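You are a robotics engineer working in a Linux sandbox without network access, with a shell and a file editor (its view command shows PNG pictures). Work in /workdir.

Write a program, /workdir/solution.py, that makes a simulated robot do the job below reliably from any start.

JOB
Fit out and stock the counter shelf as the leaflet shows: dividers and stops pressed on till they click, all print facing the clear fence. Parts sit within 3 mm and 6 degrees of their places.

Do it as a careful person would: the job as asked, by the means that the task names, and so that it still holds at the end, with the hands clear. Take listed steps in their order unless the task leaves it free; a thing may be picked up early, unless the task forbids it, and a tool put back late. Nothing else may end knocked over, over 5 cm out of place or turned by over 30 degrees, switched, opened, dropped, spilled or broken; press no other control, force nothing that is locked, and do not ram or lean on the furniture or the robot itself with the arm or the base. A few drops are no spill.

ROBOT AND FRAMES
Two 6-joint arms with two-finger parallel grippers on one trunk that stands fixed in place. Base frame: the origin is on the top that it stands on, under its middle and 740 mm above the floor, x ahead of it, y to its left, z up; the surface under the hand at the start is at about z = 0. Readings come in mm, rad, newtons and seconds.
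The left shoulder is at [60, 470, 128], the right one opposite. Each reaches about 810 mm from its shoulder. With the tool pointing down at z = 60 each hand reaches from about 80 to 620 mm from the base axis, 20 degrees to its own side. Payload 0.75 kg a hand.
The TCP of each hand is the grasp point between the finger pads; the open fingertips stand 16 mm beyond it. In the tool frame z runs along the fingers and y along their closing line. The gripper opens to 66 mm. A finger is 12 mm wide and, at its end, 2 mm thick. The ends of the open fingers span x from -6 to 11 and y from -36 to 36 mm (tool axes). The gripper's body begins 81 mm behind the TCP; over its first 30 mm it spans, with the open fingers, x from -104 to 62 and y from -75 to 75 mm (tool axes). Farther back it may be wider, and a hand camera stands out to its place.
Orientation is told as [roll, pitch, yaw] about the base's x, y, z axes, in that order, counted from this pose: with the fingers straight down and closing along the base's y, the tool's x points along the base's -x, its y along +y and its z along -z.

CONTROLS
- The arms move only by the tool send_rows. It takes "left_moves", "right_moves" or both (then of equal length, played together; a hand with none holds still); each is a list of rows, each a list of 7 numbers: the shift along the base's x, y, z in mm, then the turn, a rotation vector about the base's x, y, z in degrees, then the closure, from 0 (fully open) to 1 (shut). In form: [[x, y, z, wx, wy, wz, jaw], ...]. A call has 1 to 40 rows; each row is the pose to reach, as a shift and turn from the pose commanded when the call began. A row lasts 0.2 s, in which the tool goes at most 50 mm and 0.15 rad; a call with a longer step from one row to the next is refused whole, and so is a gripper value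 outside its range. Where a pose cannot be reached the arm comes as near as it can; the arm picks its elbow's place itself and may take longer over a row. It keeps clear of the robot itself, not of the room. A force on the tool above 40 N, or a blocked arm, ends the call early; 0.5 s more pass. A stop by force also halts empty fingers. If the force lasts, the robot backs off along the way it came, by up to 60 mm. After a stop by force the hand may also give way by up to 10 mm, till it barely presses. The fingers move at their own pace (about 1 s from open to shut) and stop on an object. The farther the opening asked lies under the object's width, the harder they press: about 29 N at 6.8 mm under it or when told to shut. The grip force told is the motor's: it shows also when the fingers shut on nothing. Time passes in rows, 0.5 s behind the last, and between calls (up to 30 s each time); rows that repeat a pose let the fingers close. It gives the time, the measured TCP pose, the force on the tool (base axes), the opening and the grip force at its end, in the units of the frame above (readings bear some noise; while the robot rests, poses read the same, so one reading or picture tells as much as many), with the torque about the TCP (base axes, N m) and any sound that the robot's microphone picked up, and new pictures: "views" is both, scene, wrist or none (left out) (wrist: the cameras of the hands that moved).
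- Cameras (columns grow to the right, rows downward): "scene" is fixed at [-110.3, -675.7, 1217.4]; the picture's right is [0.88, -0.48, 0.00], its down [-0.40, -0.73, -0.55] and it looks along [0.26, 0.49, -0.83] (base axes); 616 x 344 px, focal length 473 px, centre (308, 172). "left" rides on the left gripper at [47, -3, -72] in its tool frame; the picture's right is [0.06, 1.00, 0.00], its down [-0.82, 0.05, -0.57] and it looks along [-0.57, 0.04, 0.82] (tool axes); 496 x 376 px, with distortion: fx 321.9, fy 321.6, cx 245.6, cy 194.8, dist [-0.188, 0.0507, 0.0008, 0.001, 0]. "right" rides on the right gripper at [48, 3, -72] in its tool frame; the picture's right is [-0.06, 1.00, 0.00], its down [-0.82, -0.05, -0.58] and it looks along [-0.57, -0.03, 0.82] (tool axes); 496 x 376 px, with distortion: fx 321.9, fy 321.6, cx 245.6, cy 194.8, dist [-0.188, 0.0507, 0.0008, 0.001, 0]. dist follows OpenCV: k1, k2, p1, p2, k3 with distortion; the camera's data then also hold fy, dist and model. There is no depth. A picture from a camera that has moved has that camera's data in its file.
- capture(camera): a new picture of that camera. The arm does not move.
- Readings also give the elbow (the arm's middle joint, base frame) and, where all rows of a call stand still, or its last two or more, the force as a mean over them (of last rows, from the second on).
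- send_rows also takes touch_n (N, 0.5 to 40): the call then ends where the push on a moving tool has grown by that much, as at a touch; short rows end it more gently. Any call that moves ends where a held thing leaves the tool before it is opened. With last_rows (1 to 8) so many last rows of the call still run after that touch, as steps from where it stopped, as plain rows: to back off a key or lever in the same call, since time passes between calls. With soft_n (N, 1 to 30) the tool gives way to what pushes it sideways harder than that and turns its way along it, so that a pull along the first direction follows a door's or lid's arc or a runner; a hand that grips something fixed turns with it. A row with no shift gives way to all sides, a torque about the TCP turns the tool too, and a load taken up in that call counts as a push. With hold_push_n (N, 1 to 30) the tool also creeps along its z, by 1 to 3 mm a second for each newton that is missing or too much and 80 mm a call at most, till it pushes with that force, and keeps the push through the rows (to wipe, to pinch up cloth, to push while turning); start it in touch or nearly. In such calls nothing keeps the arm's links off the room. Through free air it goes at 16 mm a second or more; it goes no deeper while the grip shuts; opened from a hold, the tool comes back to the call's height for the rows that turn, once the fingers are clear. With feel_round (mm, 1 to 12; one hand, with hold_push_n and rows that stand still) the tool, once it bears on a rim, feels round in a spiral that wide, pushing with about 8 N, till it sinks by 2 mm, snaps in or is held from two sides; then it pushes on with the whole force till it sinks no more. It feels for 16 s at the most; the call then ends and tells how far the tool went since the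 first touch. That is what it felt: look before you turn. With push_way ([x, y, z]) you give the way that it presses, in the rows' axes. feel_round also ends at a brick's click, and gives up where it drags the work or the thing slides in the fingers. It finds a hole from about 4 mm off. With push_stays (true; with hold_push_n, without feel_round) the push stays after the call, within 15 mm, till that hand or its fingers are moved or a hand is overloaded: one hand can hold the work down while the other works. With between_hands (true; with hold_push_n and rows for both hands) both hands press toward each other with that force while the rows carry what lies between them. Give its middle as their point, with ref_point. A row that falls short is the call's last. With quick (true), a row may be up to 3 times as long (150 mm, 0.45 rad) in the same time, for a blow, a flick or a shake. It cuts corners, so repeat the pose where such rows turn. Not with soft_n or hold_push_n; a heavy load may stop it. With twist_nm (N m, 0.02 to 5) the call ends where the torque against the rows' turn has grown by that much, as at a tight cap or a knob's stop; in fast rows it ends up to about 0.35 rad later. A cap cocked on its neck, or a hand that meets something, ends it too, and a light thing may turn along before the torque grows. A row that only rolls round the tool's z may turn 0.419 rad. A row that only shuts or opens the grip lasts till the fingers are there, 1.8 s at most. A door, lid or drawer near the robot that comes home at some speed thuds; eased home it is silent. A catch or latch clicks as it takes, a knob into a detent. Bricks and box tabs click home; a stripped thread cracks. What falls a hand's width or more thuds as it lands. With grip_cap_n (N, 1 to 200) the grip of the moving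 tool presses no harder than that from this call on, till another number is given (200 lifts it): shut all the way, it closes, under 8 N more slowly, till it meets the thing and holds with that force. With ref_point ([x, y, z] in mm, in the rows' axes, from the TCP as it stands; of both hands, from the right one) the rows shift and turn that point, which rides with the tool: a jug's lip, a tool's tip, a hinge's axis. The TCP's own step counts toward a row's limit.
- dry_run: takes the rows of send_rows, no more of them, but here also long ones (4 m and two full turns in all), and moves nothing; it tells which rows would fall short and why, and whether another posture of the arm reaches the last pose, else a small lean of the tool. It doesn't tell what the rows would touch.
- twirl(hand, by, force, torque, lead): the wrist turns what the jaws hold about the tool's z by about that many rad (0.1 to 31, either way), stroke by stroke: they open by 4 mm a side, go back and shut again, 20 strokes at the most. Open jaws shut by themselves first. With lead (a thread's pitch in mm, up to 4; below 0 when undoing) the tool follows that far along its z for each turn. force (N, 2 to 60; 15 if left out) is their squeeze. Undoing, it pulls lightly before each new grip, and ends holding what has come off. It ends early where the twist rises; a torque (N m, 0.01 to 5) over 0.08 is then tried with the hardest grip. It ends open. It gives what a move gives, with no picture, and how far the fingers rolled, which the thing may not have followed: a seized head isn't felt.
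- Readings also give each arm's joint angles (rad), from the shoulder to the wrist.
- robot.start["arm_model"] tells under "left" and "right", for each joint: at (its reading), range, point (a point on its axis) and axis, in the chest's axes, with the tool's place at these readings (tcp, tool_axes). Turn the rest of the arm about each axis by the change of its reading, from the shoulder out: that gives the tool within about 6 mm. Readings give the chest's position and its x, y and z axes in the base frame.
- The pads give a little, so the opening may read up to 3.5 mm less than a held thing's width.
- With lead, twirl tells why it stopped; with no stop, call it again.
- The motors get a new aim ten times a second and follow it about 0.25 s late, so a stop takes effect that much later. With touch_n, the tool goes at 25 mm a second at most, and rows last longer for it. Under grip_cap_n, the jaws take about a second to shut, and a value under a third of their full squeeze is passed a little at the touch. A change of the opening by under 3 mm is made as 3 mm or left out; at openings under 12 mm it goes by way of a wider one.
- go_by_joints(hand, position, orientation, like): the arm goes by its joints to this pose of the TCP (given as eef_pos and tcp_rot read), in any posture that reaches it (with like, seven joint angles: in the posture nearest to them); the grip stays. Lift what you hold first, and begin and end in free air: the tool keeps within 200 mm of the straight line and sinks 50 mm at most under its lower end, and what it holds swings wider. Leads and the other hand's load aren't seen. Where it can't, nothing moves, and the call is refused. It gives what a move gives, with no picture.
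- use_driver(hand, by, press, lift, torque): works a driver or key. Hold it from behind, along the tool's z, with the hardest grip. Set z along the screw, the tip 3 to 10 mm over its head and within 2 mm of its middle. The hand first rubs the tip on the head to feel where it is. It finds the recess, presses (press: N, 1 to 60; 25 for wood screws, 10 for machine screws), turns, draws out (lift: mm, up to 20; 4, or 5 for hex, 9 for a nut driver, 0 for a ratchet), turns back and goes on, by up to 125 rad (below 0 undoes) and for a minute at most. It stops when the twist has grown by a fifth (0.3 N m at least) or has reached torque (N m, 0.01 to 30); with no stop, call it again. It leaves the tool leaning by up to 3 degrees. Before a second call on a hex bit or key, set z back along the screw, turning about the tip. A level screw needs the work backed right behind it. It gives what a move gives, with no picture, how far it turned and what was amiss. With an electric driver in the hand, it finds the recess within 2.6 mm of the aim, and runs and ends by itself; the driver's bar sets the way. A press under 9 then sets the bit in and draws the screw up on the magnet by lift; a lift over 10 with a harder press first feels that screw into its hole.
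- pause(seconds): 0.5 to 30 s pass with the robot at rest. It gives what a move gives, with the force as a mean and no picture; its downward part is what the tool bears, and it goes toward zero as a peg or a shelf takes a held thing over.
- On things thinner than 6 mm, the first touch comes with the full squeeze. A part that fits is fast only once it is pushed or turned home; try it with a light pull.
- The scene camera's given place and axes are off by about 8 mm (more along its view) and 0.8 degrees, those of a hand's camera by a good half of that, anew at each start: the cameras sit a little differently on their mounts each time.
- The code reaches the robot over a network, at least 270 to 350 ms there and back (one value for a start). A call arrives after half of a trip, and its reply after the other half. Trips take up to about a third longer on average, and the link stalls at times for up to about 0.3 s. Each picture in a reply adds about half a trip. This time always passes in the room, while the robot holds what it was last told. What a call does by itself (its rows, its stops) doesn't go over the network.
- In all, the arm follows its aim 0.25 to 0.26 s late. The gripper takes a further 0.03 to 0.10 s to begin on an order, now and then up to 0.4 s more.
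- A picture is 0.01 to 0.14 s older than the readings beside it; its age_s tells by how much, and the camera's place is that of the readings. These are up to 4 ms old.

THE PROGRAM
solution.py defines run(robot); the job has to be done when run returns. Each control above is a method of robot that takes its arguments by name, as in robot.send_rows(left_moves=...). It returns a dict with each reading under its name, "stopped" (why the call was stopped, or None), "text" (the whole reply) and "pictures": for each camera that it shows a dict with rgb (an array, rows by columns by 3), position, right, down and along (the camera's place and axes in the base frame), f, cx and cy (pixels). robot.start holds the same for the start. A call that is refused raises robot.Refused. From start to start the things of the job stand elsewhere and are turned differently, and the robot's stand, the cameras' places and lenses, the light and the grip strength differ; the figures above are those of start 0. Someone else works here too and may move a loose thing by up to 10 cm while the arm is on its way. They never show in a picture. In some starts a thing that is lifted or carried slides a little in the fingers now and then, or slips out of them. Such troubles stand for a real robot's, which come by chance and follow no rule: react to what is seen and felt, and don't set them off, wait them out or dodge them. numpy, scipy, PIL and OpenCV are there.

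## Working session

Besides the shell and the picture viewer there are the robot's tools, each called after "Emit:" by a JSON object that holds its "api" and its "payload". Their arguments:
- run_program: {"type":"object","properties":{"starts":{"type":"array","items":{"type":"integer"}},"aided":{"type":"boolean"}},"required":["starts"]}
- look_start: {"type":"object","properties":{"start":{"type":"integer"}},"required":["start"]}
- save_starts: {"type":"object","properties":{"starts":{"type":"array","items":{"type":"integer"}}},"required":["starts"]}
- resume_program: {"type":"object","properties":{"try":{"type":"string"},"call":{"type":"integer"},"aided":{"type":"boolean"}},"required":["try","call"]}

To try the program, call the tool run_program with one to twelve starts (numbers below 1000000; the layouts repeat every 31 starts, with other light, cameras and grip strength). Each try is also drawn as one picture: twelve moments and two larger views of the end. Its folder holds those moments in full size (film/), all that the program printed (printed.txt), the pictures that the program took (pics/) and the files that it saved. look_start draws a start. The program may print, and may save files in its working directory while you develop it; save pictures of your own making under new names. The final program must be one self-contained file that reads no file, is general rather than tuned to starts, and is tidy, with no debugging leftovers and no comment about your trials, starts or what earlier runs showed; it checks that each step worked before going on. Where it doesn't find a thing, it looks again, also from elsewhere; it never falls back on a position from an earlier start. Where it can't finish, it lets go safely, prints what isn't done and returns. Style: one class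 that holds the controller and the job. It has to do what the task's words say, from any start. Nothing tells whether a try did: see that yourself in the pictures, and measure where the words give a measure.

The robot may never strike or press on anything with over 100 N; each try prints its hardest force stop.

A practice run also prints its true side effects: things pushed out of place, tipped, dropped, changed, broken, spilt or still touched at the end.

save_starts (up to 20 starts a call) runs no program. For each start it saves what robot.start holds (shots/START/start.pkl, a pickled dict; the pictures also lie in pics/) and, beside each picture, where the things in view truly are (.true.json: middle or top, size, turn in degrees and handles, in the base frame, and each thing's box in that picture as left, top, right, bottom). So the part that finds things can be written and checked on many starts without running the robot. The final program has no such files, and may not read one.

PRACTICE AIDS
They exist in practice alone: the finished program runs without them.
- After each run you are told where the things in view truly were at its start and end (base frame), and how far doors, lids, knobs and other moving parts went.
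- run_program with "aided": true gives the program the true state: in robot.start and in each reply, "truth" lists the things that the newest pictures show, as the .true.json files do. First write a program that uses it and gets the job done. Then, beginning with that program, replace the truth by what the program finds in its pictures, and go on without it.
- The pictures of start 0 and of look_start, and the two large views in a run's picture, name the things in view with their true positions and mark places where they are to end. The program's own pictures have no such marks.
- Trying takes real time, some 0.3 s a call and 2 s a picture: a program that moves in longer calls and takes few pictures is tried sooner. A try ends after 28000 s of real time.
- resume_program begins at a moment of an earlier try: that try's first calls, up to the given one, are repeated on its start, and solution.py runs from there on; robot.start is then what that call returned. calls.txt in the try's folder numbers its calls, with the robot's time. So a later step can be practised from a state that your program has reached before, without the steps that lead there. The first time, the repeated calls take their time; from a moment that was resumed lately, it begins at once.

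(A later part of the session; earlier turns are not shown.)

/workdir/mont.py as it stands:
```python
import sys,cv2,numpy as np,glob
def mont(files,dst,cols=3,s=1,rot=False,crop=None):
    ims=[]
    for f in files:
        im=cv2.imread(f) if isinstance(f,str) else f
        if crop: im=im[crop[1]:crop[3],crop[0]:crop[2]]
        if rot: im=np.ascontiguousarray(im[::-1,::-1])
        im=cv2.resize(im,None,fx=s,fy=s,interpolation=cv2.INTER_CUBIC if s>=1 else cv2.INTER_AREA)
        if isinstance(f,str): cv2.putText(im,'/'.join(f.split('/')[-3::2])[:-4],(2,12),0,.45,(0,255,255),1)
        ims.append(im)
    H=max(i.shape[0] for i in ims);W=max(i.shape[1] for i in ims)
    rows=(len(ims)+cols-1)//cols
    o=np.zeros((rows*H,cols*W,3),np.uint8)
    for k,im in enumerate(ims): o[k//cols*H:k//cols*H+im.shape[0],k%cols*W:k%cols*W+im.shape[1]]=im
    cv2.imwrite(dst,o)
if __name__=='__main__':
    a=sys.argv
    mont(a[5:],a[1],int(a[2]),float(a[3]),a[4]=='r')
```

```bash
cd /workdir && cat src/e_control.py dev/log.py dev/survey.py
```

```text
# ---------------------------------------------------------------- the controller and the job

class ShelfFitter:
    def __init__(self, robot):
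        self.robot = robot
        self.hands = {}
        for name in HANDS:
            model = make_arm(robot.start['arm_model'][name], np.array(robot.start['chest position']))
            self.hands[name] = Record(name=name, model=model, arm=model, errors=np.zeros(12), jaw=0.0,
                                      fingers=np.eye(4), held=None)
        self.left, self.right = self.hands.values()
        self.read(robot.start)
        for hand in self.hands.values():
            hand.aim = hand.q.copy()
            hand.camera = inverse(forward(hand.model, hand.q)[0]) @ make_view(robot.start['pictures'][hand.name]).pose
        self.things, self.views, self.shelf = [], [], None
        self.body = TRUNK + [solid(shift(*hand.model.points[1][:2]), (-a, -a, 0), (a, a, top))
                             for hand in self.hands.values() for a, top in ((72, 12), (48, 165))]
        self.fixtures = self.body + UNSEEN_TABLE

    # ------------------------------------------------------------ moving

    def read(self, reply):
        self.reply = reply
        for name, hand in self.hands.items():
            R = Rotation.from_euler('xyz', reply[f'{name}_tcp_rot']).as_matrix()
            q = np.array(reply[f'{name}_joint angles'])[JOINTS]
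            T, J, _ = forward(hand.model, q)
            error = difference(pose(R, reply[f'{name}_eef_pos']) @ DOWN, T) * POSE_WEIGHTS
            J = J * POSE_WEIGHTS[:, None]
            hand.q = q + np.linalg.solve(J.T @ J + 25 * np.eye(6), J.T @ error)
            hand.opening = reply[f'{name}_opening']

    def other(self, hand):
        return self.hands[OTHER[hand.name]]

    def tool(self, hand):
        return forward(hand.arm, hand.q)[0]

    def send(self, hand, aims, **options):
        """Commands these joint angles in turn. False if the arm was stopped or fell short."""
        for first in range(0, len(aims), 40):
            start = forward(hand.model, hand.aim)[0]
            steps = [difference(forward(hand.model, aim)[0], start) for aim in aims[first:first + 40]]
            rows = [[*map(float, np.r_[step[:3], np.degrees(step[3:])]), hand.jaw] for step in steps]
            self.read(self.robot.send_rows(**{f'{hand.name}_moves': rows}, **options))
            hand.aim = aims[first + len(rows) - 1].copy()
            if self.reply['stopped'] or 'out of reach' in self.reply['text']:
                hand.aim = hand.q.copy()
                return False
        return True

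    def follow(self, hand, waypoints, pace=40.0, **options):
        """Leads the joints through free air, pace mm a row, with each aim ahead by the joint's dead band."""
        lead = np.clip(hand.aim - hand.q, -DEAD_BAND, DEAD_BAND)
        hand.aim = hand.q + lead
        aims, before = [], hand.q
        for q in spaced(hand.model, [hand.q, *waypoints], pace):
            lead = np.clip(lead + 4 * (q - before), -DEAD_BAND, DEAD_BAND)
            aims.append(q + lead)
            before = q
        return self.send(hand, aims, **options)

    def glide(self, hand, goal, pace=12.0, **options):
        """Takes the tool to the goal in a straight line."""
        line = straight_line(hand.arm, hand.q, goal)
        return line is not None and self.follow(hand, line, pace, **options)

    def set_opening(self, hand, opening, **options):
        hand.jaw = float(np.clip(1 - opening / FULL_OPENING, 0, 1))
        self.send(hand, [hand.aim] * 2, **options)

    def obstacles(self, hand, but=()):
        solids = self.fixtures + arm_solids(self.other(hand))
        for thing in self.things:
            if not any(thing is exempt for exempt in (hand.held, *but)):
                solids += solids_of(thing.kind, self.pose_of(thing))
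        return solids

    def pose_of(self, thing):
        holders = [hand for hand in self.hands.values() if hand.held is thing]
        return self.tool(holders[0]) @ thing.in_hand if holders else thing.pose

    def travel(self, hand, goal, but=()):
        """Takes the hand round all obstacles to the goal, a pose or joint angles."""
        q = goal if goal.ndim == 1 else natural_joints(hand.arm, goal)
        route = None if q is None else find_route(hand.arm, hand_points(hand), hand.q, q, self.obstacles(hand, but))
        return route is not None and self.follow(hand, route)

    def park(self, hand):
        return self.travel(hand, tool_pose((330, SIDE[hand.name] * 520, 330), 0))

    # ------------------------------------------------------------ looking

    def capture(self, hand):
        view = make_view(self.robot.capture(camera=hand.name)['pictures'][hand.name])
        view.hand, view.q, view.others = hand, hand.q.copy(), arm_solids(self.other(hand))
        view.pose = self.tool(hand) @ hand.camera
        view.covered = finger_cover(view, self.tool(hand), hand.opening)
        return view

    def find_fingers(self, hand):
        """Measures where the open fingers stand before the hand's camera."""
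        view, T = self.capture(hand), self.tool(hand)
        view.covered[:] = False
        fit = best_fit([view], finger_edges(hand.opening), T, T, (6, 6, 8, .006, .006, .006), 12, (24, 12, 6, 3, 2))
        if fit.score > .7:
            hand.fingers = inverse(T) @ fit.pose
            hand.camera = inverse(hand.fingers) @ hand.camera
            hand.arm = corrected_arm(hand, hand.errors)
        return fit.score > .7

    def look_from(self, hand, poses):
        """A view from the first of these tool poses that the hand gets to, or None."""
        for T in poses:
            if self.travel(hand, T):
                return self.capture(hand)
        return None

    def sweep(self, hand, stations):
        """Views of the table from stations given as radius and azimuth about the shoulder, and the hand's roll."""
        views, side = [], SIDE[hand.name]
        for radius, azimuth, roll in stations:
            place = apply(on_table(*hand.model.points[1][:2], -side * azimuth), (radius, 0, 305))
            views.append(self.look_from(hand, [tool_pose(place, -side * (azimuth + roll))]))
        self.park(hand)
        return [view for view in views if view]

    def bearing(self, hand, point):
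        """The azimuth, in degrees, of a point as seen from the hand's shoulder."""
        x, y, _ = point - hand.model.points[1]
        return np.degrees(np.arctan2(y, x))

    # ------------------------------------------------------------ taking stock

    def survey(self):
        """Calibrates the hands and finds all things. True if the shelf was found."""
        for hand in self.hands.values():
            self.park(hand)
        for hand in self.hands.values():
            for yaw in (0, -60, 60):
                if self.travel(hand, tool_pose((300, SIDE[hand.name] * 400, 320), yaw * SIDE[hand.name])):
                    if self.find_fingers(hand):
                        break
            views = self.sweep(hand, SURVEY)
            hand.table = table_tint(views)
            self.views += views
        if not self.calibrate():
            for hand in self.hands.values():
                self.views += self.sweep(hand, SECOND_SURVEY)
            if not self.calibrate():
                return False
        self.fixtures = self.body + find_leaflets(self.views)
        return True

    def calibrate(self):
        """Finds the shelf and, from how the cameras see it, the errors of both arms."""
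        shape, trials = SHAPES['shelf'], []
        for _, place in likely_places('shelf', self.views, WORK_AREA, 1):
            for view, way in itertools.product(best_views(self.views, 'shelf', place, [], 3), EITHER_WAY):
                trials.append((best_fit([view], shape, place @ way, view.pose, ROUGH_VIEW, 10, WIDE).score, place @ way))
        if not trials or max(score for score, _ in trials) < .55:
            return False
        shelf = max(trials, key=lambda trial: trial[0])[1]
        for hand in self.hands.values():
            middle = shelf[:3, 3] + UP * DECK
            for azimuth, elevation, distance in SHELF_VIEWS:
                azimuth = self.bearing(hand, middle) - SIDE[hand.name] * azimuth
                view = self.look_from(hand, [looking_pose(hand, middle, distance + more, azimuth, elevation - more / 8)
                                             for more in (0, 60, 130, 200)])
                self.views += [view] if view else []
            self.park(hand)
        sightings = {}
        for count, tries, spread in ((3, 12, ROUGH_VIEW), (6, 5, ROUGH_VIEW / 3), (14, 1, ROUGH_VIEW / 6)):
            for hand in self.hands.values():
                for view in best_views([v for v in self.views if v.hand is hand], 'shelf', shelf, [], count):
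                    if id(view) not in sightings:
                        fit = best_fit([view], shape, shelf, view.pose, spread, tries, WIDE[2 * (tries == 1):])
                        fit = fit_shape([view], shape, fit.pose, fit.pose, FREE, (3, 2))
                        if fit.score > .55 and fit.count > 300:
                            sightings[id(view)] = make_sighting(view, fit)
            if not sightings:
                return False
            errors, shelf, _ = fit_errors(list(self.hands.values()), list(sightings.values()), shelf)
            for hand, own in zip(self.hands.values(), errors):
                hand.errors, hand.arm = own, corrected_arm(hand, own)
            for view in self.views:
                view.pose = forward(view.hand.arm, view.q)[0] @ view.hand.camera
        self.shelf = make_thing('shelf', shelf)
        self.things = [self.shelf]
        return all(sum(s.hand is hand for s in sightings.values()) >= 3 for hand in self.hands.values())
import pickle, time
np.set_printoptions(precision=1,suppress=True,linewidth=200)
class Rec:
    """records all calls and replies"""
    def __init__(s,robot):
        s.r=robot; s.start=robot.start; s.Refused=robot.Refused; s.calls=[('start',{},robot.start)]; s.truth={}; s.npic=0
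    def __getattr__(s,name):
        f=getattr(s.r,name)
        def g(**kw):
            r=f(**kw); s.calls.append((name,kw,r)); s.npic+=len(r.get('pictures') or {}); return r
        return g
    def save(s): pickle.dump(s.calls,open('log.pkl','wb'))
def true_things(r):
    t=r.get('truth') or []
    return t if isinstance(t,list) else t['things']
LOGF=[None]
def say(*a):
    if LOGF[0] is None: LOGF[0]=open('say.txt','w')
    print(*a,file=LOGF[0],flush=True)
def run(robot):
    rec=Rec(robot); j=ShelfFitter(rec)
    try:
        for h in j.hands.values(): say('park',j.park(h), j.tool(h)[:3,3])
        for h in j.hands.values():
            s=SIDE[h.name]
            say('fingers',j.find_fingers(h),h.fingers[:3,3]); h.camera=h.fingers@h.camera
            V=[(240,-30,0,0),(450,-8,0,0),(450,22,0,0),(240,25,0,0),(320,-15,-150,0),(330,40,-70,0),(450,48,0,0),(460,66,-70,0),(460,72,0,0),(430,72,85,0),(320,50,150,0),(240,72,35,0),(260,62,0,0)]
            for r,th,roll,pitch in V:
                a=np.radians(th); T=tool_pose((60+r*np.cos(a),s*(470-r*np.sin(a)),305),-s*(th+np.clip(roll,-160,160)),pitch)
                ok=j.travel(h,T); say(h.name,r,th,ok,difference(j.tool(h),T)[:3],'out of reach' in rec.calls[-1][2]['text'])
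                if ok: j.capture(h)
            sh=[t for c in rec.calls for t in true_things(c[2]) if t['name']=='counter shelf'][-1]
            c=np.array(sh['centre']); az0=np.degrees(np.arctan2(c[1]-s*470,c[0]-60))
            for daz,el,d in ((0,42,420),(-30,50,330),(-70,60,320),(-130,75,290),(0,70,300),(35,55,330),(70,65,300),(130,75,290)):
                T=looking_pose(h,c,d,az0+daz,el); ok=j.travel(h,T); say('shelf',daz,el,ok,T[:3,3])
                if ok: j.capture(h)
            j.park(h)
    finally: rec.save()
```

```bash
cd /workdir && cat src/c_vision.py src/c_wsearch.py
```

```text
# ---------------------------------------------------------------- pictures

def make_view(picture):
    axes = np.array([picture['right'], picture['down'], picture['along']]).T
    rgb = np.ascontiguousarray(picture['rgb'])
    return Record(rgb=rgb, pose=pose(Rotation.from_matrix(axes).as_matrix(), picture['position']),
                  focal=np.array([picture['f'], picture.get('fy', picture['f'])]),
                  centre=np.array([picture['cx'], picture['cy']]),
                  lens=np.array(picture.get('dist', np.zeros(5)), float),
                  covered=np.zeros(rgb.shape[:2], bool), slopes=None, tints=None)


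def project(view, points):
    """Pixels of points in the base frame, and their depths."""
    P = (points - view.pose[:3, 3]) @ view.pose[:3, :3]
    depth = np.maximum(P[..., 2], 1.0)
    x, y = P[..., 0] / depth, P[..., 1] / depth
    r = np.minimum(x * x + y * y, 1.8)
    k1, k2, p1, p2, k3 = view.lens
    gain = 1 + r * (k1 + r * (k2 + r * k3))
    bent = np.stack([x * gain + 2 * p1 * x * y + p2 * (r + 2 * x * x),
                     y * gain + p1 * (r + 2 * y * y) + 2 * p2 * x * y], -1)
    return bent * view.focal + view.centre, P[..., 2]


def in_sight(view, points):
    """Which points fall on a part of the picture that the hand's own fingers leave free."""
    pixels, depth = project(view, points)
    height, width = view.covered.shape
    u, v = np.clip(pixels[..., 0], 0, width - 1).astype(int), np.clip(pixels[..., 1], 0, height - 1).astype(int)
    return (depth > 20) & (u > 2) & (u < width - 4) & (v > 2) & (v < height - 4) & ~view.covered[v, u]


def sample(image, pixels):
    grid = pixels.astype(np.float32).reshape(-1, pixels.shape[-2], 2)
    return cv2.remap(image, grid, None, cv2.INTER_LINEAR).reshape(pixels.shape[:-1] + image.shape[2:])


def finger_cover(view, tool, opening):
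    """The pixels that the hand's own fingers fill."""
    wedge = np.zeros(view.covered.shape, np.uint8)
    for side in (1, -1):
        def corners(z, side=side):
            x0, x1, inner, outer = finger_section(z, opening)
            return [(x0, side * (inner + .045 * (TIP[2] - z)), z), (x1 - 1, side * (outer - 1), z),
                    (x1, side * inner, z), (x0, side * outer, z)]
        for z in np.arange(TIP[2], -50, -8):
            pixels, depth = project(view, apply(tool, corners(z) + corners(z - 8)))
            if (depth > 8).all():
                cv2.fillConvexPoly(wedge, cv2.convexHull(np.round(pixels).astype(np.int32)), 1)
    dark = (cv2.blur(view.rgb, (3, 3)).max(2) < 55).astype(np.uint8)
    dark = cv2.morphologyEx(dark, cv2.MORPH_OPEN, np.ones((15, 15), np.uint8))
    dark[:int(view.centre[1])] = 0
    wedge |= dark & cv2.dilate(wedge, np.ones((61, 61), np.uint8))
    return cv2.dilate(wedge, cv2.getStructuringElement(cv2.MORPH_ELLIPSE, (9, 9))) > 0


def slopes(view):
    """Colour gradients along the columns and rows, relative to the brightness round about."""
    if view.slopes is None:
        image = cv2.GaussianBlur(view.rgb.astype(np.float32), (0, 0), .5)
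        level = 32 * (cv2.GaussianBlur(image.mean(2), (0, 0), 8)[..., None] + 25)
        view.slopes = cv2.Scharr(image, -1, 1, 0) / level, cv2.Scharr(image, -1, 0, 1) / level
    return view.slopes


def visible_samples(view, shape, T, blockers):
    eye, points = apply(inverse(T), view.pose[:3, 3]), apply(T, shape.points)
    way = eye - shape.points
    way /= np.linalg.norm(way, axis=1)[:, None]
    facing = np.maximum(*[(way * n).sum(1) for n in shape.normals]) > .01
    index = np.flatnonzero(facing & (np.abs((way * shape.tangents).sum(1)) < .985) & in_sight(view, points))
    index = index[~hidden(eye, shape.points[index], shape.solids, -.3)]
    return index[~hidden(view.pose[:3, 3], points[index], blockers, 1.0)]


def find_edges(view, shape, T, index, reach):
    """For each edge sample: its normal in the picture, and the places and strengths of edges along that."""
    points = apply(T, shape.points[index])
    pixels = project(view, points)[0]
    along = project(view, points + .3 * shape.tangents[index] @ T[:3, :3].T)[0] - pixels
    along /= np.linalg.norm(along, axis=1)[:, None] + 1e-9
    across = np.c_[-along[:, 1], along[:, 0]]
    bright = ((project(view, points + .01 * shape.bright[index] @ T[:3, :3].T)[0] - pixels) * across).sum(1)
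    offsets = np.arange(-reach - 1, reach + 1.01, .5)
    line = pixels[:, None] + offsets[None, :, None] * across[:, None]
    du, dv = [sum(sample(slope, line + s * along[:, None]) for s in (-1.5, 0, 1.5)) / 3 for slope in slopes(view)]
    rise = du * across[:, 0, None, None] + dv * across[:, 1, None, None]
    skew = du * along[:, 0, None, None] + dv * along[:, 1, None, None]
    size = np.sqrt((rise ** 2).mean(2))
    middle = size[:, 1:-1]
    strength = np.maximum(middle - 1.5 * np.sqrt((skew ** 2).mean(2))[:, 1:-1], 0)
    strength *= (middle > size[:, :-2]) & (middle >= size[:, 2:])
    strength *= np.where(rise.sum(2)[:, 1:-1] * bright[:, None] < -1e-9, .03, 1)
    strength *= sample(view.covered.astype(np.float32), line)[:, 1:-1] < .5
    best, rows = np.argsort(-strength, axis=1)[:, :4], np.arange(len(index))[:, None]
    before, peak, after = size[rows, best], size[rows, best + 1], size[rows, best + 2]
    fine = np.clip(.5 * (before - after) / np.minimum(before - 2 * peak + after, -1e-9), -.5, .5)
    strength = strength[rows, best]
    strength = strength ** 2 / (strength ** 2 + .012 ** 2) * (strength / (strength[:, :1] + 1e-9)) ** .4
    return across, (pixels * across).sum(1)[:, None] + offsets[best + 1] + .5 * fine, strength


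def fit_shape(views, shape, guess, frame, spread, reaches=(8, 4, 2), blockers=(), start=None):
    """Lays the shape's edges on those in the views.

    spread tells how far the pose may lie from the guess, as shifts and turns in the given frame.
    The result holds the pose, the share of the visible edges that were found and their count.
    """
    T = guess if start is None else start
    prior, axes = np.diag(1 / np.array(spread, float) ** 2), frame[:3, :3]
    result = Record(pose=T, score=0.0, count=0, information=prior)
    for reach in reaches:
        seen = [(view, visible_samples(view, shape, T, blockers)) for view in views]
        seen = [(view, index, *find_edges(view, shape, T, index, reach)) for view, index in seen if len(index) > 3]
        if not seen:
            return result
        for width in np.geomspace(.6 * reach, max(.25 * reach, .5), 4):
            change = inverse(frame) @ T @ inverse(guess) @ frame
            H, g = prior.copy(), -prior @ np.r_[change[:3, 3], cv2.Rodrigues(change[:3, :3])[0][:, 0]]
            found = total = 0
            for view, index, across, places, strength in seen:
                points = apply(T, shape.points[index])
                here = (project(view, points + np.vstack([NOWHERE, .05 * axes.T])[:, None])[0] * across).sum(2)
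                slope = (here[1:] - here[0]).T / .05
                J = np.c_[slope, np.cross((points - frame[:3, 3]) @ axes, slope)]
                gaps = places - here[0][:, None]
                likely = strength * np.exp(-.5 * (gaps / width) ** 2)
                mass = likely.sum(1)
                weight = .3 * shape.weights[index] * mass / (mass + .15) / width ** 2
                H += (J.T * weight) @ J
                g += J.T @ (weight * (likely * gaps).sum(1) / (mass + 1e-9))
                found += shape.weights[index] @ (strength * np.exp(-.5 * (gaps / .8) ** 2)).max(1)
                total += shape.weights[index].sum()
            T = frame @ from_twist(np.linalg.solve(H, g)) @ inverse(frame) @ T
        result = Record(pose=T, score=found / total, count=sum(len(s[1]) for s in seen), information=H)
    return result


def best_fit(views, shape, guess, frame, spread, tries, reaches=(8, 4, 2), blockers=()):
    """The best of several fits that begin at poses scattered round the guess."""
    draws = np.random.default_rng(0).normal(size=(tries, 6)) * spread * .7
    draws[0] = 0
    fits = [fit_shape(views, shape, guess, frame, spread, reaches, blockers,
                      frame @ from_twist(d) @ inverse(frame) @ guess) for d in draws]
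    most = max(fit.count for fit in fits) + 1
    return max(fits, key=lambda fit: fit.score * min(1, 1.25 * fit.count / most))


# ---------------------------------------------------------------- colours and plans
# A tint is (red over green, blue over green, lightness), each as a logarithm and relative to the table.

COLOURS = {
    'shelf': ((-.25, .065, -2.2), (.0, .25, .15)),
    'holder': ((.09, -.42, -.9), (.3, -.07, .2)),
    'stop': ((.32, -2.5, -1.4), (1.0, -.2, .3)),
    'green': ((-1.5, -1.3, -1.1), (-.25, -.2, .3)),
    'blue': ((-.9, .28, -1.5), (-.05, 1.2, .3)),
    'red': ((.42, -.06, -1.6), (2.2, .45, .3)),
    'band': ((-.15, -3.0, -1.4), (.15, -.7, .2)),
    'table': ((-.03, -.035, -.5), (.03, .02, .25)),
    'paper': ((-.02, .0, .06), (.08, .09, .9)),
}
WORK_AREA = (-70, -720), (720, 620)


def log_tints(rgb):
    red, green, blue = np.moveaxis(np.log(rgb.astype(np.float32) + 8), -1, 0)
    return np.stack([red - green, blue - green, (red + green + blue) / 3], -1)


def table_tint(views):
    """The commonest tint of the table's top in these views."""
    cells = plan_cells((100, -500), (500, 500), 0, 15).reshape(-1, 3)
    tints = np.vstack([log_tints(sample(cv2.blur(view.rgb, (5, 5)), project(view, cells)[0]))[in_sight(view, cells)]
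                       for view in views])
    tint = np.median(tints, 0)
    for width in (2, 1, 1):
        tint = np.median(tints[(np.abs(tints - tint) < width * np.array([.025, .025, .3])).all(1)], 0)
    return tint


def tints(view):
    if view.tints is None:
        view.tints = log_tints(cv2.GaussianBlur(view.rgb.astype(np.float32), (0, 0), .9)) - view.hand.table
    return view.tints


def coloured(view, colour):
    low, high = COLOURS[colour]
    return ((tints(view) > low) & (tints(view) < high)).all(2).astype(np.float32)


def bright_lines(view):
    """How far each pixel stands out as part of a thin, pale line."""
    light = cv2.GaussianBlur(log_tints(view.rgb)[..., 2], (0, 0), .7)
    ridge = cv2.morphologyEx(light, cv2.MORPH_TOPHAT, cv2.getStructuringElement(cv2.MORPH_ELLIPSE, (9, 9)))
    pale = (np.abs(tints(view)[..., :2] - (0, .03)) < .06).all(2) & (tints(view)[..., 2] > -.1)
    return cv2.dilate(np.clip(ridge / .12, 0, 1) * pale, np.ones((2, 2))).astype(np.float32)


def plan_cells(low, high, z, size):
    x, y = np.meshgrid(np.arange(low[0], high[0], size), np.arange(low[1], high[1], size))
    return np.stack([x, y, np.full_like(x, z)], -1).astype(float)


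def plan_of(views, images, cells):
    """The mean of the images over a level grid of cells, and by how much the views see each cell."""
    total, seen = np.zeros((2, *cells.shape[:2]), np.float32)
    for view, image in zip(views, images):
        distance = np.linalg.norm(cells - view.pose[:3, 3], axis=2)
        weight = in_sight(view, cells) * np.minimum(1, (450 / distance) ** 4)
        total += weight * sample(image, project(view, cells)[0])
        seen += weight
    return total / (seen + 1e-6), seen


def best_places(plan, cells, template, angles, count):
    """The poses, with their scores, at which a template of rectangles (x0, y0, x1, y1, weight) fits best."""
    size = cells[0, 1, 0] - cells[0, 0, 0]
    reach = int(1.42 * np.abs(np.array(template)[:, :4]).max() / size) + 1
    x, y = np.meshgrid(*[np.arange(-reach, reach + 1) * size] * 2)
    scores, apart = [], np.maximum(1.9 * np.array(template[0][2:4]), 14)
    for angle in np.radians(angles):
        u, v = x * np.cos(angle) + y * np.sin(angle), y * np.cos(angle) - x * np.sin(angle)
        kernel = np.zeros_like(u)
        for x0, y0, x1, y1, weight in template:
            inside = (np.clip(np.minimum(u - x0, x1 - u) / size + .5, 0, 1)
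                      * np.clip(np.minimum(v - y0, y1 - v) / size + .5, 0, 1))
            kernel += weight * inside / inside.sum()
        scores.append(cv2.filter2D(plan, -1, kernel, borderType=cv2.BORDER_CONSTANT))
    best, which, places = np.max(scores, 0), np.argmax(scores, 0), []
    for _ in range(count):
        k = np.unravel_index(best.argmax(), best.shape)
        places.append((float(best[k]), on_table(*cells[k][:2], angles[which[k]])))
        best[(np.abs(apply(inverse(places[-1][1]), cells)[..., :2]) < apart).all(2)] = -1
    return places


def outlined(a, b, rim):
    """A template for a rectangle with half sides a and b that stands out from a rim round it."""
    share = a * b / ((a + rim) * (b + rim) - a * b)
    return [(-a, -b, a, b, 1 + share), (-a - rim, -b - rim, a + rim, b + rim, -1 - share)]


def lying(kind):
    """The pose of a stop or divider that lies on its side, centred over the origin."""
    top, foot = SHAPES[kind].high[2], SHAPES[kind].high[1]
    tilt = np.arctan((foot - 1.5) / (top - 11))
    T = about('x', 90 + np.degrees(tilt)) @ shift(z=-top / 2)
    return shift(z=-apply(T, [(0, -1.5, top)])[0, 2]) @ T


def search_plan(colour, height, cell, template, step, least, poses):
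    return Record(colour=colour, height=height, cell=cell, template=template, angles=np.arange(0, 180, step),
                  least=least, poses=poses)


EITHER_WAY = [np.eye(4), about('z', 180)]
SEARCHES = {
    'shelf': search_plan('shelf', DECK, 6, outlined(148, 78, 25), 5, .3, EITHER_WAY),
    'holder': search_plan('holder', 12, 4, outlined(145, 37, 15), 3, .25, EITHER_WAY),
    'divider': search_plan(None, 55, 2, [(-46, -1.5, 46, 1.5, 1.5), (-62, -7, 62, 7, -1.5)], 2, .2, [np.eye(4)]),
    'stop': search_plan('stop', 8, 3, outlined(17, 20, 8), 15, .3,
                        [about('z', degrees) @ lying('stop') for degrees in range(0, 360, 30)]),
    **{kind: search_plan(kind, c, 3, outlined(a / 2, b / 2, 10), 6, .25,
                         [about('z', degrees) for degrees in (0, 90, 45, -45)])
       for kind, (a, b, c) in PACK_SIZES.items()},
}
RESTING = (8, 8, 1.5, .01, .01, .15)


def likely_places(kind, views, area, count):
    """Poses on the table where the views' colours suggest a thing of this kind."""
    spec = SEARCHES[kind]
    cells = plan_cells(*area, spec.height, spec.cell)
    plan, seen = plan_of(views, [coloured(v, spec.colour) if spec.colour else bright_lines(v) for v in views], cells)
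    places = best_places(plan * (seen > .03), cells, spec.template, spec.angles, count)
    return [(score, place) for score, place in places if score > spec.least]


def best_views(views, kind, T, blockers, count):
    """The views that show the most of a thing at this pose, from nearest by."""
    worth = [len(visible_samples(view, SHAPES[kind], T, blockers + view.others)) / norm(view.pose[:3, 3] - T[:3, 3])
             for view in views]
    return [views[k] for k in np.argsort(worth)[::-1][:count] if worth[k] > .3 * max(worth)]


def search(kind, views, area, count, blockers):
    """Fits of the things of this kind in the area, the best first."""
    fits = []
    for likeness, place in likely_places(kind, views, area, count):
        poses = [place @ T for T in SEARCHES[kind].poses]
        near = best_views(views, kind, poses[0], blockers, 4)
        fit = max((fit_shape(near, SHAPES[kind], T, place, RESTING, (7, 4, 2), blockers) for T in poses),
                  key=lambda fit: fit.score)
        fit.likeness = likeness
        if all(norm(fit.pose[:3, 3] - other.pose[:3, 3]) > 15 for other in fits):
            fits.append(fit)
    return sorted(fits, key=lambda fit: -fit.score * fit.likeness)


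def face_tints(views, T, low, high, blockers):
    """Tints on a patch of a thing's front (at -y) or back, from the views that face it."""
    points = apply(T, np.random.default_rng(0).uniform(low, high, (60, 3)))
    normal, found = T[:3, 1] * np.sign(low[1]), [np.zeros((0, 3))]
    for view in views:
        way = view.pose[:3, 3] - points.mean(0)
        if normal @ way > .2 * norm(way) and norm(way) < 650:
            free = in_sight(view, points) & ~hidden(view.pose[:3, 3], points, blockers + view.others, 2.0)
            found.append(sample(tints(view), project(view, points)[0])[free])
    return np.vstack(found)


def print_evidence(views, kind, T, blockers):
    """Above zero if the print lies on the front at this pose, below if on the back; near zero if unseen."""
    a, b, top = SHAPES[kind].high
    evidence = 0.0
    for side in (-1, 1):
        low, high = (top - 42, top - 14) if kind == 'header' else (12, top - 12)
        found = face_tints(views, T, (11 - a, side * b, low), (a - 11, side * b, high), blockers)
        if len(found) > 15:
            printed = (np.abs(found[:, :2] - (0, .02)).max(1) > .12).mean()
            evidence += -side * (printed - .5) * min(len(found), 120) / 60
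    return evidence


def find_leaflets(views):
    """Solids for the leaflets, which lean back from the edge where the table's colour ends."""
    cells = plan_cells((330, -700), (720, 900), 0, 5)
    paper, table = [plan_of(views, [coloured(v, colour) for v in views], cells)[0] for colour in ('paper', 'table')]
    template = [(-210, 5, 210, 70, 1.3), (-210, -35, 210, -5, -.7), (-240, 0, -212, 30, -.1), (212, 0, 240, 30, -.1)]
    places = best_places(paper * (1 - table) - .5 * table, cells, template, np.arange(-120, -59, 2), 2)
    return [solid(place @ about('x', -28), (-218, -3, 0), (218, 90, 303)) for score, place in places if score > .45]
```

```bash
cd /workdir && cat src/d_paths.py data.py t17.py t16.py
```

```text
# ---------------------------------------------------------------- paths

TRUNK = [solid(np.eye(4), (-52, -52, 0), (52, 52, 100)), solid(np.eye(4), (-250, -45, 0), (25, 45, 800))]
UNSEEN_TABLE = [solid(np.eye(4), (-100, -900, 0), (900, 900, 150)), solid(np.eye(4), (480, -900, 0), (900, 900, 265))]
SIGHT = 20.0


def tool_pose(position, yaw, pitch=0.0):
    return shift(*position) @ about('z', yaw) @ about('y', pitch) @ DOWN


def looking_pose(hand, target, distance, azimuth, elevation):
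    """The tool's pose that shows the target in the free part of the hand's picture."""
    T = tool_pose(target, azimuth, elevation + SIGHT - 90)
    return T @ shift(*(-hand.camera[:3, 3] - distance * about('y', -SIGHT)[:3, 2]))


def spaced(arm, waypoints, pace):
    """Joint angles along the waypoints, about pace mm apart."""
    dense = [waypoints[0]]
    for a, b in zip(waypoints, waypoints[1:]):
        dense += list(np.linspace(a, b, 2 + int(np.abs(b - a).max() / .1))[1:])
    poses = [forward(arm, q)[0] for q in dense]
    steps = [difference(b, a) for a, b in zip(poses, poses[1:])]
    lengths = np.cumsum([0] + [max(norm(d[:3]), 330 * norm(d[3:]), 1e-6) for d in steps])
    marks = np.linspace(0, lengths[-1], 2 + int(lengths[-1] / pace))[1:]
    return np.array([np.interp(marks, lengths, joint) for joint in np.array(dense).T]).T


def straight_line(arm, q, goal):
    """Joint angles that lead the tool straight to the goal, or None."""
    start = forward(arm, q)[0]
    way, line = difference(goal, start), []
    for part in np.linspace(0, 1, 2 + int(max(norm(way[:3]), 200 * norm(way[3:])) / 15))[1:]:
        q = solve_joints(arm, moved(start, way * part), q)
        if q is None:
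            return None
        line.append(q)
    return line


def hand_points(hand, opening=None):
    """Points on the gripper and on what it holds, in the tool's frame."""
    points = [BODY_POINTS, finger_points(hand.opening if opening is None else opening)]
    if hand.held:
        shape = SHAPES[hand.held.kind]
        points.append(apply(hand.held.in_hand, box_surface(shape.low, shape.high, 12)))
    return np.vstack(points)


def link_solid(a, b, radius):
    way = (b - a) / norm(b - a)
    side = np.cross(way, (0, 0, 1) if abs(way[2]) < .9 else (1, 0, 0))
    side /= norm(side)
    return solid(pose(np.c_[way, side, np.cross(way, side)], a), (-radius,) * 3, (norm(b - a) + radius, radius, radius))


def arm_solids(hand):
    T, _, points = forward(hand.arm, hand.q)
    corners = [points[1] * (1, 1, 0), *points[1:5]]
    return gripper_solids(T, hand.opening) + [link_solid(a, b, 42) for a, b in zip(corners, corners[1:])]


def arm_clearance(arm, points, q, solids):
    T, _, joints = forward(arm, q)
    points = apply(T, points)
    forearm = np.linspace(joints[2], joints[4], 8)
    return min(clearance(points, solids), points[:, 2].min(), clearance(forearm, solids) - 40)


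def raised(arm, q, height, pull):
    """The posture with the wrist that much higher and nearer its shoulder, or None."""
    T, _, joints = forward(arm, q)
    out = (joints[4] - joints[1]) * (1, 1, 0)
    return solve_joints(arm, shift(*(UP * height - pull * out / norm(out))) @ T, q)


def find_route(arm, points, start, goal, solids, margin=30.0):
    """Waypoints in joint angles from start to goal that keep the margin, as far as the two ends allow."""
    ends = [(forward(arm, q)[0], arm_clearance(arm, points, q, solids)) for q in (start, goal)]

    def free(a, b):
        for q in spaced(arm, [a, b], 20):
            T = forward(arm, q)[0]
            needed = min(margin, *[.75 * room - 1 + .1 * norm(difference(T, end)[:3]) for end, room in ends])
            if arm_clearance(arm, points, q, solids) < needed:
                return False
        return True

    def exits(q):
        found = [q]
        for height, pull in ((50, 0), (110, 0), (60, 40), (130, 70), (200, 130), (120, 170), (0, 110), (260, 220)):
            lifted = raised(arm, q, height, pull)
            if lifted is not None and free(q, lifted):
                found.append(lifted)
        return found

    if free(start, goal):
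        return [goal]
    pairs = sorted(itertools.product(enumerate(exits(start)), enumerate(exits(goal))), key=lambda p: p[0][0] + p[1][0])
    for (_, a), (_, b) in pairs:
        if free(a, b):
            return [a, b, goal]
    for (_, a), (_, b) in pairs[::3]:
        folded = [np.r_[q[0], -.45, 1.6, 0, 1.9, q[5]] for q in (a, b)]
        if free(a, folded[0]) and free(*folded) and free(folded[1], b):
            return [a, *folded, b, goal]
    return None


# ---------------------------------------------------------------- calibration

def corrected_arm(hand, errors):
    """The arm up to the true fingers, given the errors of its six joints and of its camera's mount."""
    mount = hand.camera @ from_twist(errors[6:]) @ inverse(hand.camera)
    return Record(**{**vars(hand.model), 'zero': hand.model.zero - errors[:6],
                     'tool': hand.model.tool @ mount})


ERROR_SPREAD = np.array([.03, .015, .015, .05, .05, .05, 4, 4, 6, .006, .006, .006])
SIGHTING_SPREAD = np.array([.6, .6, .6, .002, .002, .002])


def twist_between(A, B):
    T = inverse(A) @ B
    return np.r_[T[:3, 3], cv2.Rodrigues(T[:3, :3])[0][:, 0]]


def make_sighting(view, fit):
    """The shelf as the camera sees it, and the weights for a misfit, taken in the shelf's frame."""
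    camera = inverse(fit.pose) @ view.pose
    R = camera[:3, :3]
    carry = np.block([[R, np.cross(camera[:3, 3], R.T).T], [np.zeros((3, 3)), R]]) * SIGHTING_SPREAD
    covariance = np.linalg.inv(fit.information) + carry @ carry.T
    return Record(hand=view.hand, q=view.q, shelf=inverse(camera), weights=np.linalg.inv(np.linalg.cholesky(covariance)))


def fit_errors(hands, sightings, shelf):
    """The errors of each arm and the shelf's pose that explain the sightings, and each one's misfit."""
    def misfits(x):
        arms = {hand.name: corrected_arm(hand, errors * ERROR_SPREAD) for hand, errors in zip(hands, x[3:].reshape(-1, 12))}
        T = on_table(*x[:3])
        return np.array([s.weights @ twist_between(T, forward(arms[s.hand.name], s.q)[0] @ s.hand.camera @ s.shelf)
                         for s in sightings])

    def residuals(x):
        rows = misfits(x)
        squares = (rows ** 2).sum(1, keepdims=True) / 30 + 1e-9
        return np.r_[(rows * np.sqrt(np.log1p(squares) / squares)).ravel(), x[3:]]

    x = np.concatenate([[*shelf[:2, 3], heading(shelf)], *[hand.errors / ERROR_SPREAD for hand in hands]])
    x = least_squares(lambda x: np.r_[misfits(x).ravel(), x[3:]], x, loss='soft_l1', f_scale=3, max_nfev=15).x
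    x = least_squares(residuals, x, max_nfev=15).x
    return x[3:].reshape(-1, 12) * ERROR_SPREAD, on_table(*x[:3]), np.linalg.norm(misfits(x), axis=1)
import pickle,glob,os,numpy as np,build,time,sys
from mont import mont
exec(build.source())
np.set_printoptions(precision=1,suppress=True,linewidth=200)
KIND={'counter shelf':'shelf','front fence':'fence','header board':'header','dish bar pack':'green','freshener pack':'blue','rose soap pack':'red','lane divider':'divider','back stop':'stop','panel holder':'holder','counter shelf leaflet':'leaflet','offer sign leaflet':'leaflet'}
def true_things(r):
    t=r.get('truth') or []
    return t if isinstance(t,list) else t['things']
def true_pose(t):
    k=KIND.get(t['name']); c=t['centre']
    if k=='stop': return shift(*c)@about('z',t['yaw'])@about('x',t['tilt'])@shift(z=-21)
    return shift(c[0],c[1],t['foot_top_z'][0])@about('z',t['yaw']+(90 if k=='divider' else 0))
def layout(C):
    out=[]
    for n,k,r in C:
        for t in true_things(r):
            if not any(o['name']==t['name'] and norm(np.array(o['centre'])-t['centre'])<5 for o in out): out.append(t)
    return out
class Replay:
    def __init__(s,start): s.start=start; s.next=None
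    def capture(s,camera): return s.next
def load(d):
    """job, views (fingers calibrated, arm not), layout"""
    C=pickle.load(open(d+'/log.pkl','rb')); rp=Replay(C[0][2]); j=ShelfFitter(rp); V=[]; done=set()
    for n,k,r in C[1:]:
        if n=='send_rows': j.read(r)
        if n=='capture':
            h=j.hands[k['camera']]; rp.next=r
            if h.name not in done: done.add(h.name); assert j.find_fingers(h)
            else: V.append(j.capture(h))
    return j,V,layout(C)
def draw(im,view,kind,T,col=(0,255,255),s=1):
    sh=SHAPES[kind]; i=visible_samples(view,sh,T,[])
    for p in project(view,apply(T,sh.points[i]))[0]: cv2.circle(im,tuple(np.round((p+.5)*s-.5).astype(int).tolist()),0,col,-1)
    return im
def bgr(view,s=1): return cv2.resize(view.rgb[...,::-1],None,fx=s,fy=s,interpolation=cv2.INTER_CUBIC) if s!=1 else view.rgb[...,::-1].copy()
SURVEYS=sorted(glob.glob('runs/011_start*'))
def load_cal(d):
    j,V,L=load(d); E,Ts=pickle.load(open(d+'/cal.pkl','rb'))
    for h,e in zip(j.hands.values(),E): h.errors=e; h.arm=corrected_arm(h,e)
    for v in V: v.pose=forward(v.hand.arm,v.q)[0]@v.hand.camera
    T=true_pose([t for t in L if t['name']=='counter shelf'][0]); G=Ts@inverse(T)
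    return j,V,[Record(kind=KIND.get(t['name'],t['name']),pose=G@true_pose(t),t=t) for t in L],Ts
exec(open('data.py').read())
import json
S=pickle.load(open('shots/0/start.pkl','rb')); arms={h:make_arm(S['arm_model'][h],np.array([0,0,128.])) for h in HANDS}
BASES=[solid(shift(60,s*470),(-75,-75,0),(75,75,12)) for s in (1,-1)]+[solid(shift(60,s*470),(-50,-50,0),(50,50,165)) for s in (1,-1)]
def lay(n):
    T={}
    for f in glob.glob(f'shots/{n}/pics/*.true.json'):
        for t in json.load(open(f))['things']: T[(t['name'],tuple(t['centre']))]=t
    return [Record(kind=KIND[t['name']],pose=true_pose(t)) for t in T.values() if t['name'] in KIND]
LG=lying_grasps()
for n in range(int(sys.argv[1]),31,2):
    TH=lay(n); sh=[t for t in TH if t.kind=='shelf'][0]; o=[]
    def sol(but): return [s for t in TH if t.kind in SHAPES and t is not but for s in solids_of(t.kind,t.pose)]+[solid(t.pose@shift(0,-96)@about('x',-28),(-218,-3,0),(218,90,303)) for t in TH if t.kind=='leaflet']+TRUNK+BASES
    def ok(h,T,g,k,so,release=False): return reaches(arms[h],T@g.pose,HOLDS[k].rise,g.width+8 if release else g.opening,so)
    def first(h,Ts,G,k,so,release=False):
        for g in G:
            if any(ok(h,T,g,k,so,release) for T in Ts): return g
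    f=lambda g:'--' if g is None else f'{g.cost:.0f}'
    for k in PLACES:
        src=[t for t in TH if t.kind==k]; part=[]
        G=GRASPS[k]
        if k in('stop','divider'):
            for t in src: part.append('/'.join(f(first(h,[t.pose],LG if k=='stop' else G,k,sol(t))) for h in HANDS))
            part.append('>')
            for t in src: TH.remove(t)
            for P in PLACES[k]: part.append('/'.join(f(first(h,[sh.pose@P],G,k,sol(None),True)) for h in HANDS))
            TH+=[Record(kind=k,pose=sh.pose@P) for P in PLACES[k]]
        elif src:
            t=src[0]; so=sol(t); goals=[sh.pose@PLACES[k][0]@E for E in (EITHER_WAY if k in UNPRINTED else EITHER_WAY[:1])]
            g=next((g for g in G if ok('right',t.pose,g,k,so) and any(ok('right',T,g,k,so,True) for T in goals)),None)
            part.append(f(g))
            if g is None or g.cost>3: part.append('('+'/'.join(f(first(h,[t.pose],G,k,so)) for h in HANDS)+'>'+'/'.join(f(first(h,goals,G,k,so,True)) for h in HANDS)+')')
            t.pose=goals[0]
        o.append(k[:2]+' '+' '.join(part))
    print(n,' | '.join(o),flush=True)
exec(open('data.py').read())
print(lying('stop')@shift(z=21),lying('divider')@shift(z=27.5)) if 0 else 0
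for d in SURVEYS[int(sys.argv[1])::2]:
    j,V,TH,Ts=load_cal(d); t0=time.time()
    for h in j.hands.values(): h.table=table_tint([v for v in V if v.hand is h])
    print(d,[(t.pose@shift(0,-96))[:2,3] for t in TH if t.kind=='leaflet'],end=' ')
    bl=find_leaflets(V)+solids_of('shelf',Ts)+TRUNK
    for kind,n in (('holder',2),('green',2),('blue',2),('red',2),('stop',5),('divider',9)):
        o=[]
        for f in search(kind,V,WORK_AREA,n,bl):
            c=lambda T:apply(T,[(0,0,20)])[0]
            t=min([t for t in TH if t.kind==kind],key=lambda t:norm(c(t.pose)-c(f.pose))); e=norm(c(t.pose)-c(f.pose)); a=(heading(f.pose)-heading(t.pose)+180)%360-180
            if kind in PACK_SIZES and e<20:
                ev=print_evidence(V,kind,f.pose,bl); ex=f' ev{ev*np.cos(np.radians(a)):.2f}'
            else: ex=''
            if kind!='stop' and kind!='holder': a=(a+90)%180-90
            o.append(f'{f.likeness:.2f}/{f.score:.2f} '+(f'e{e:.1f} a{a:.0f}{ex}' if e<20 else 'FALSE'))
        print('   ',kind,' | '.join(o))
    print(time.time()-t0)
```

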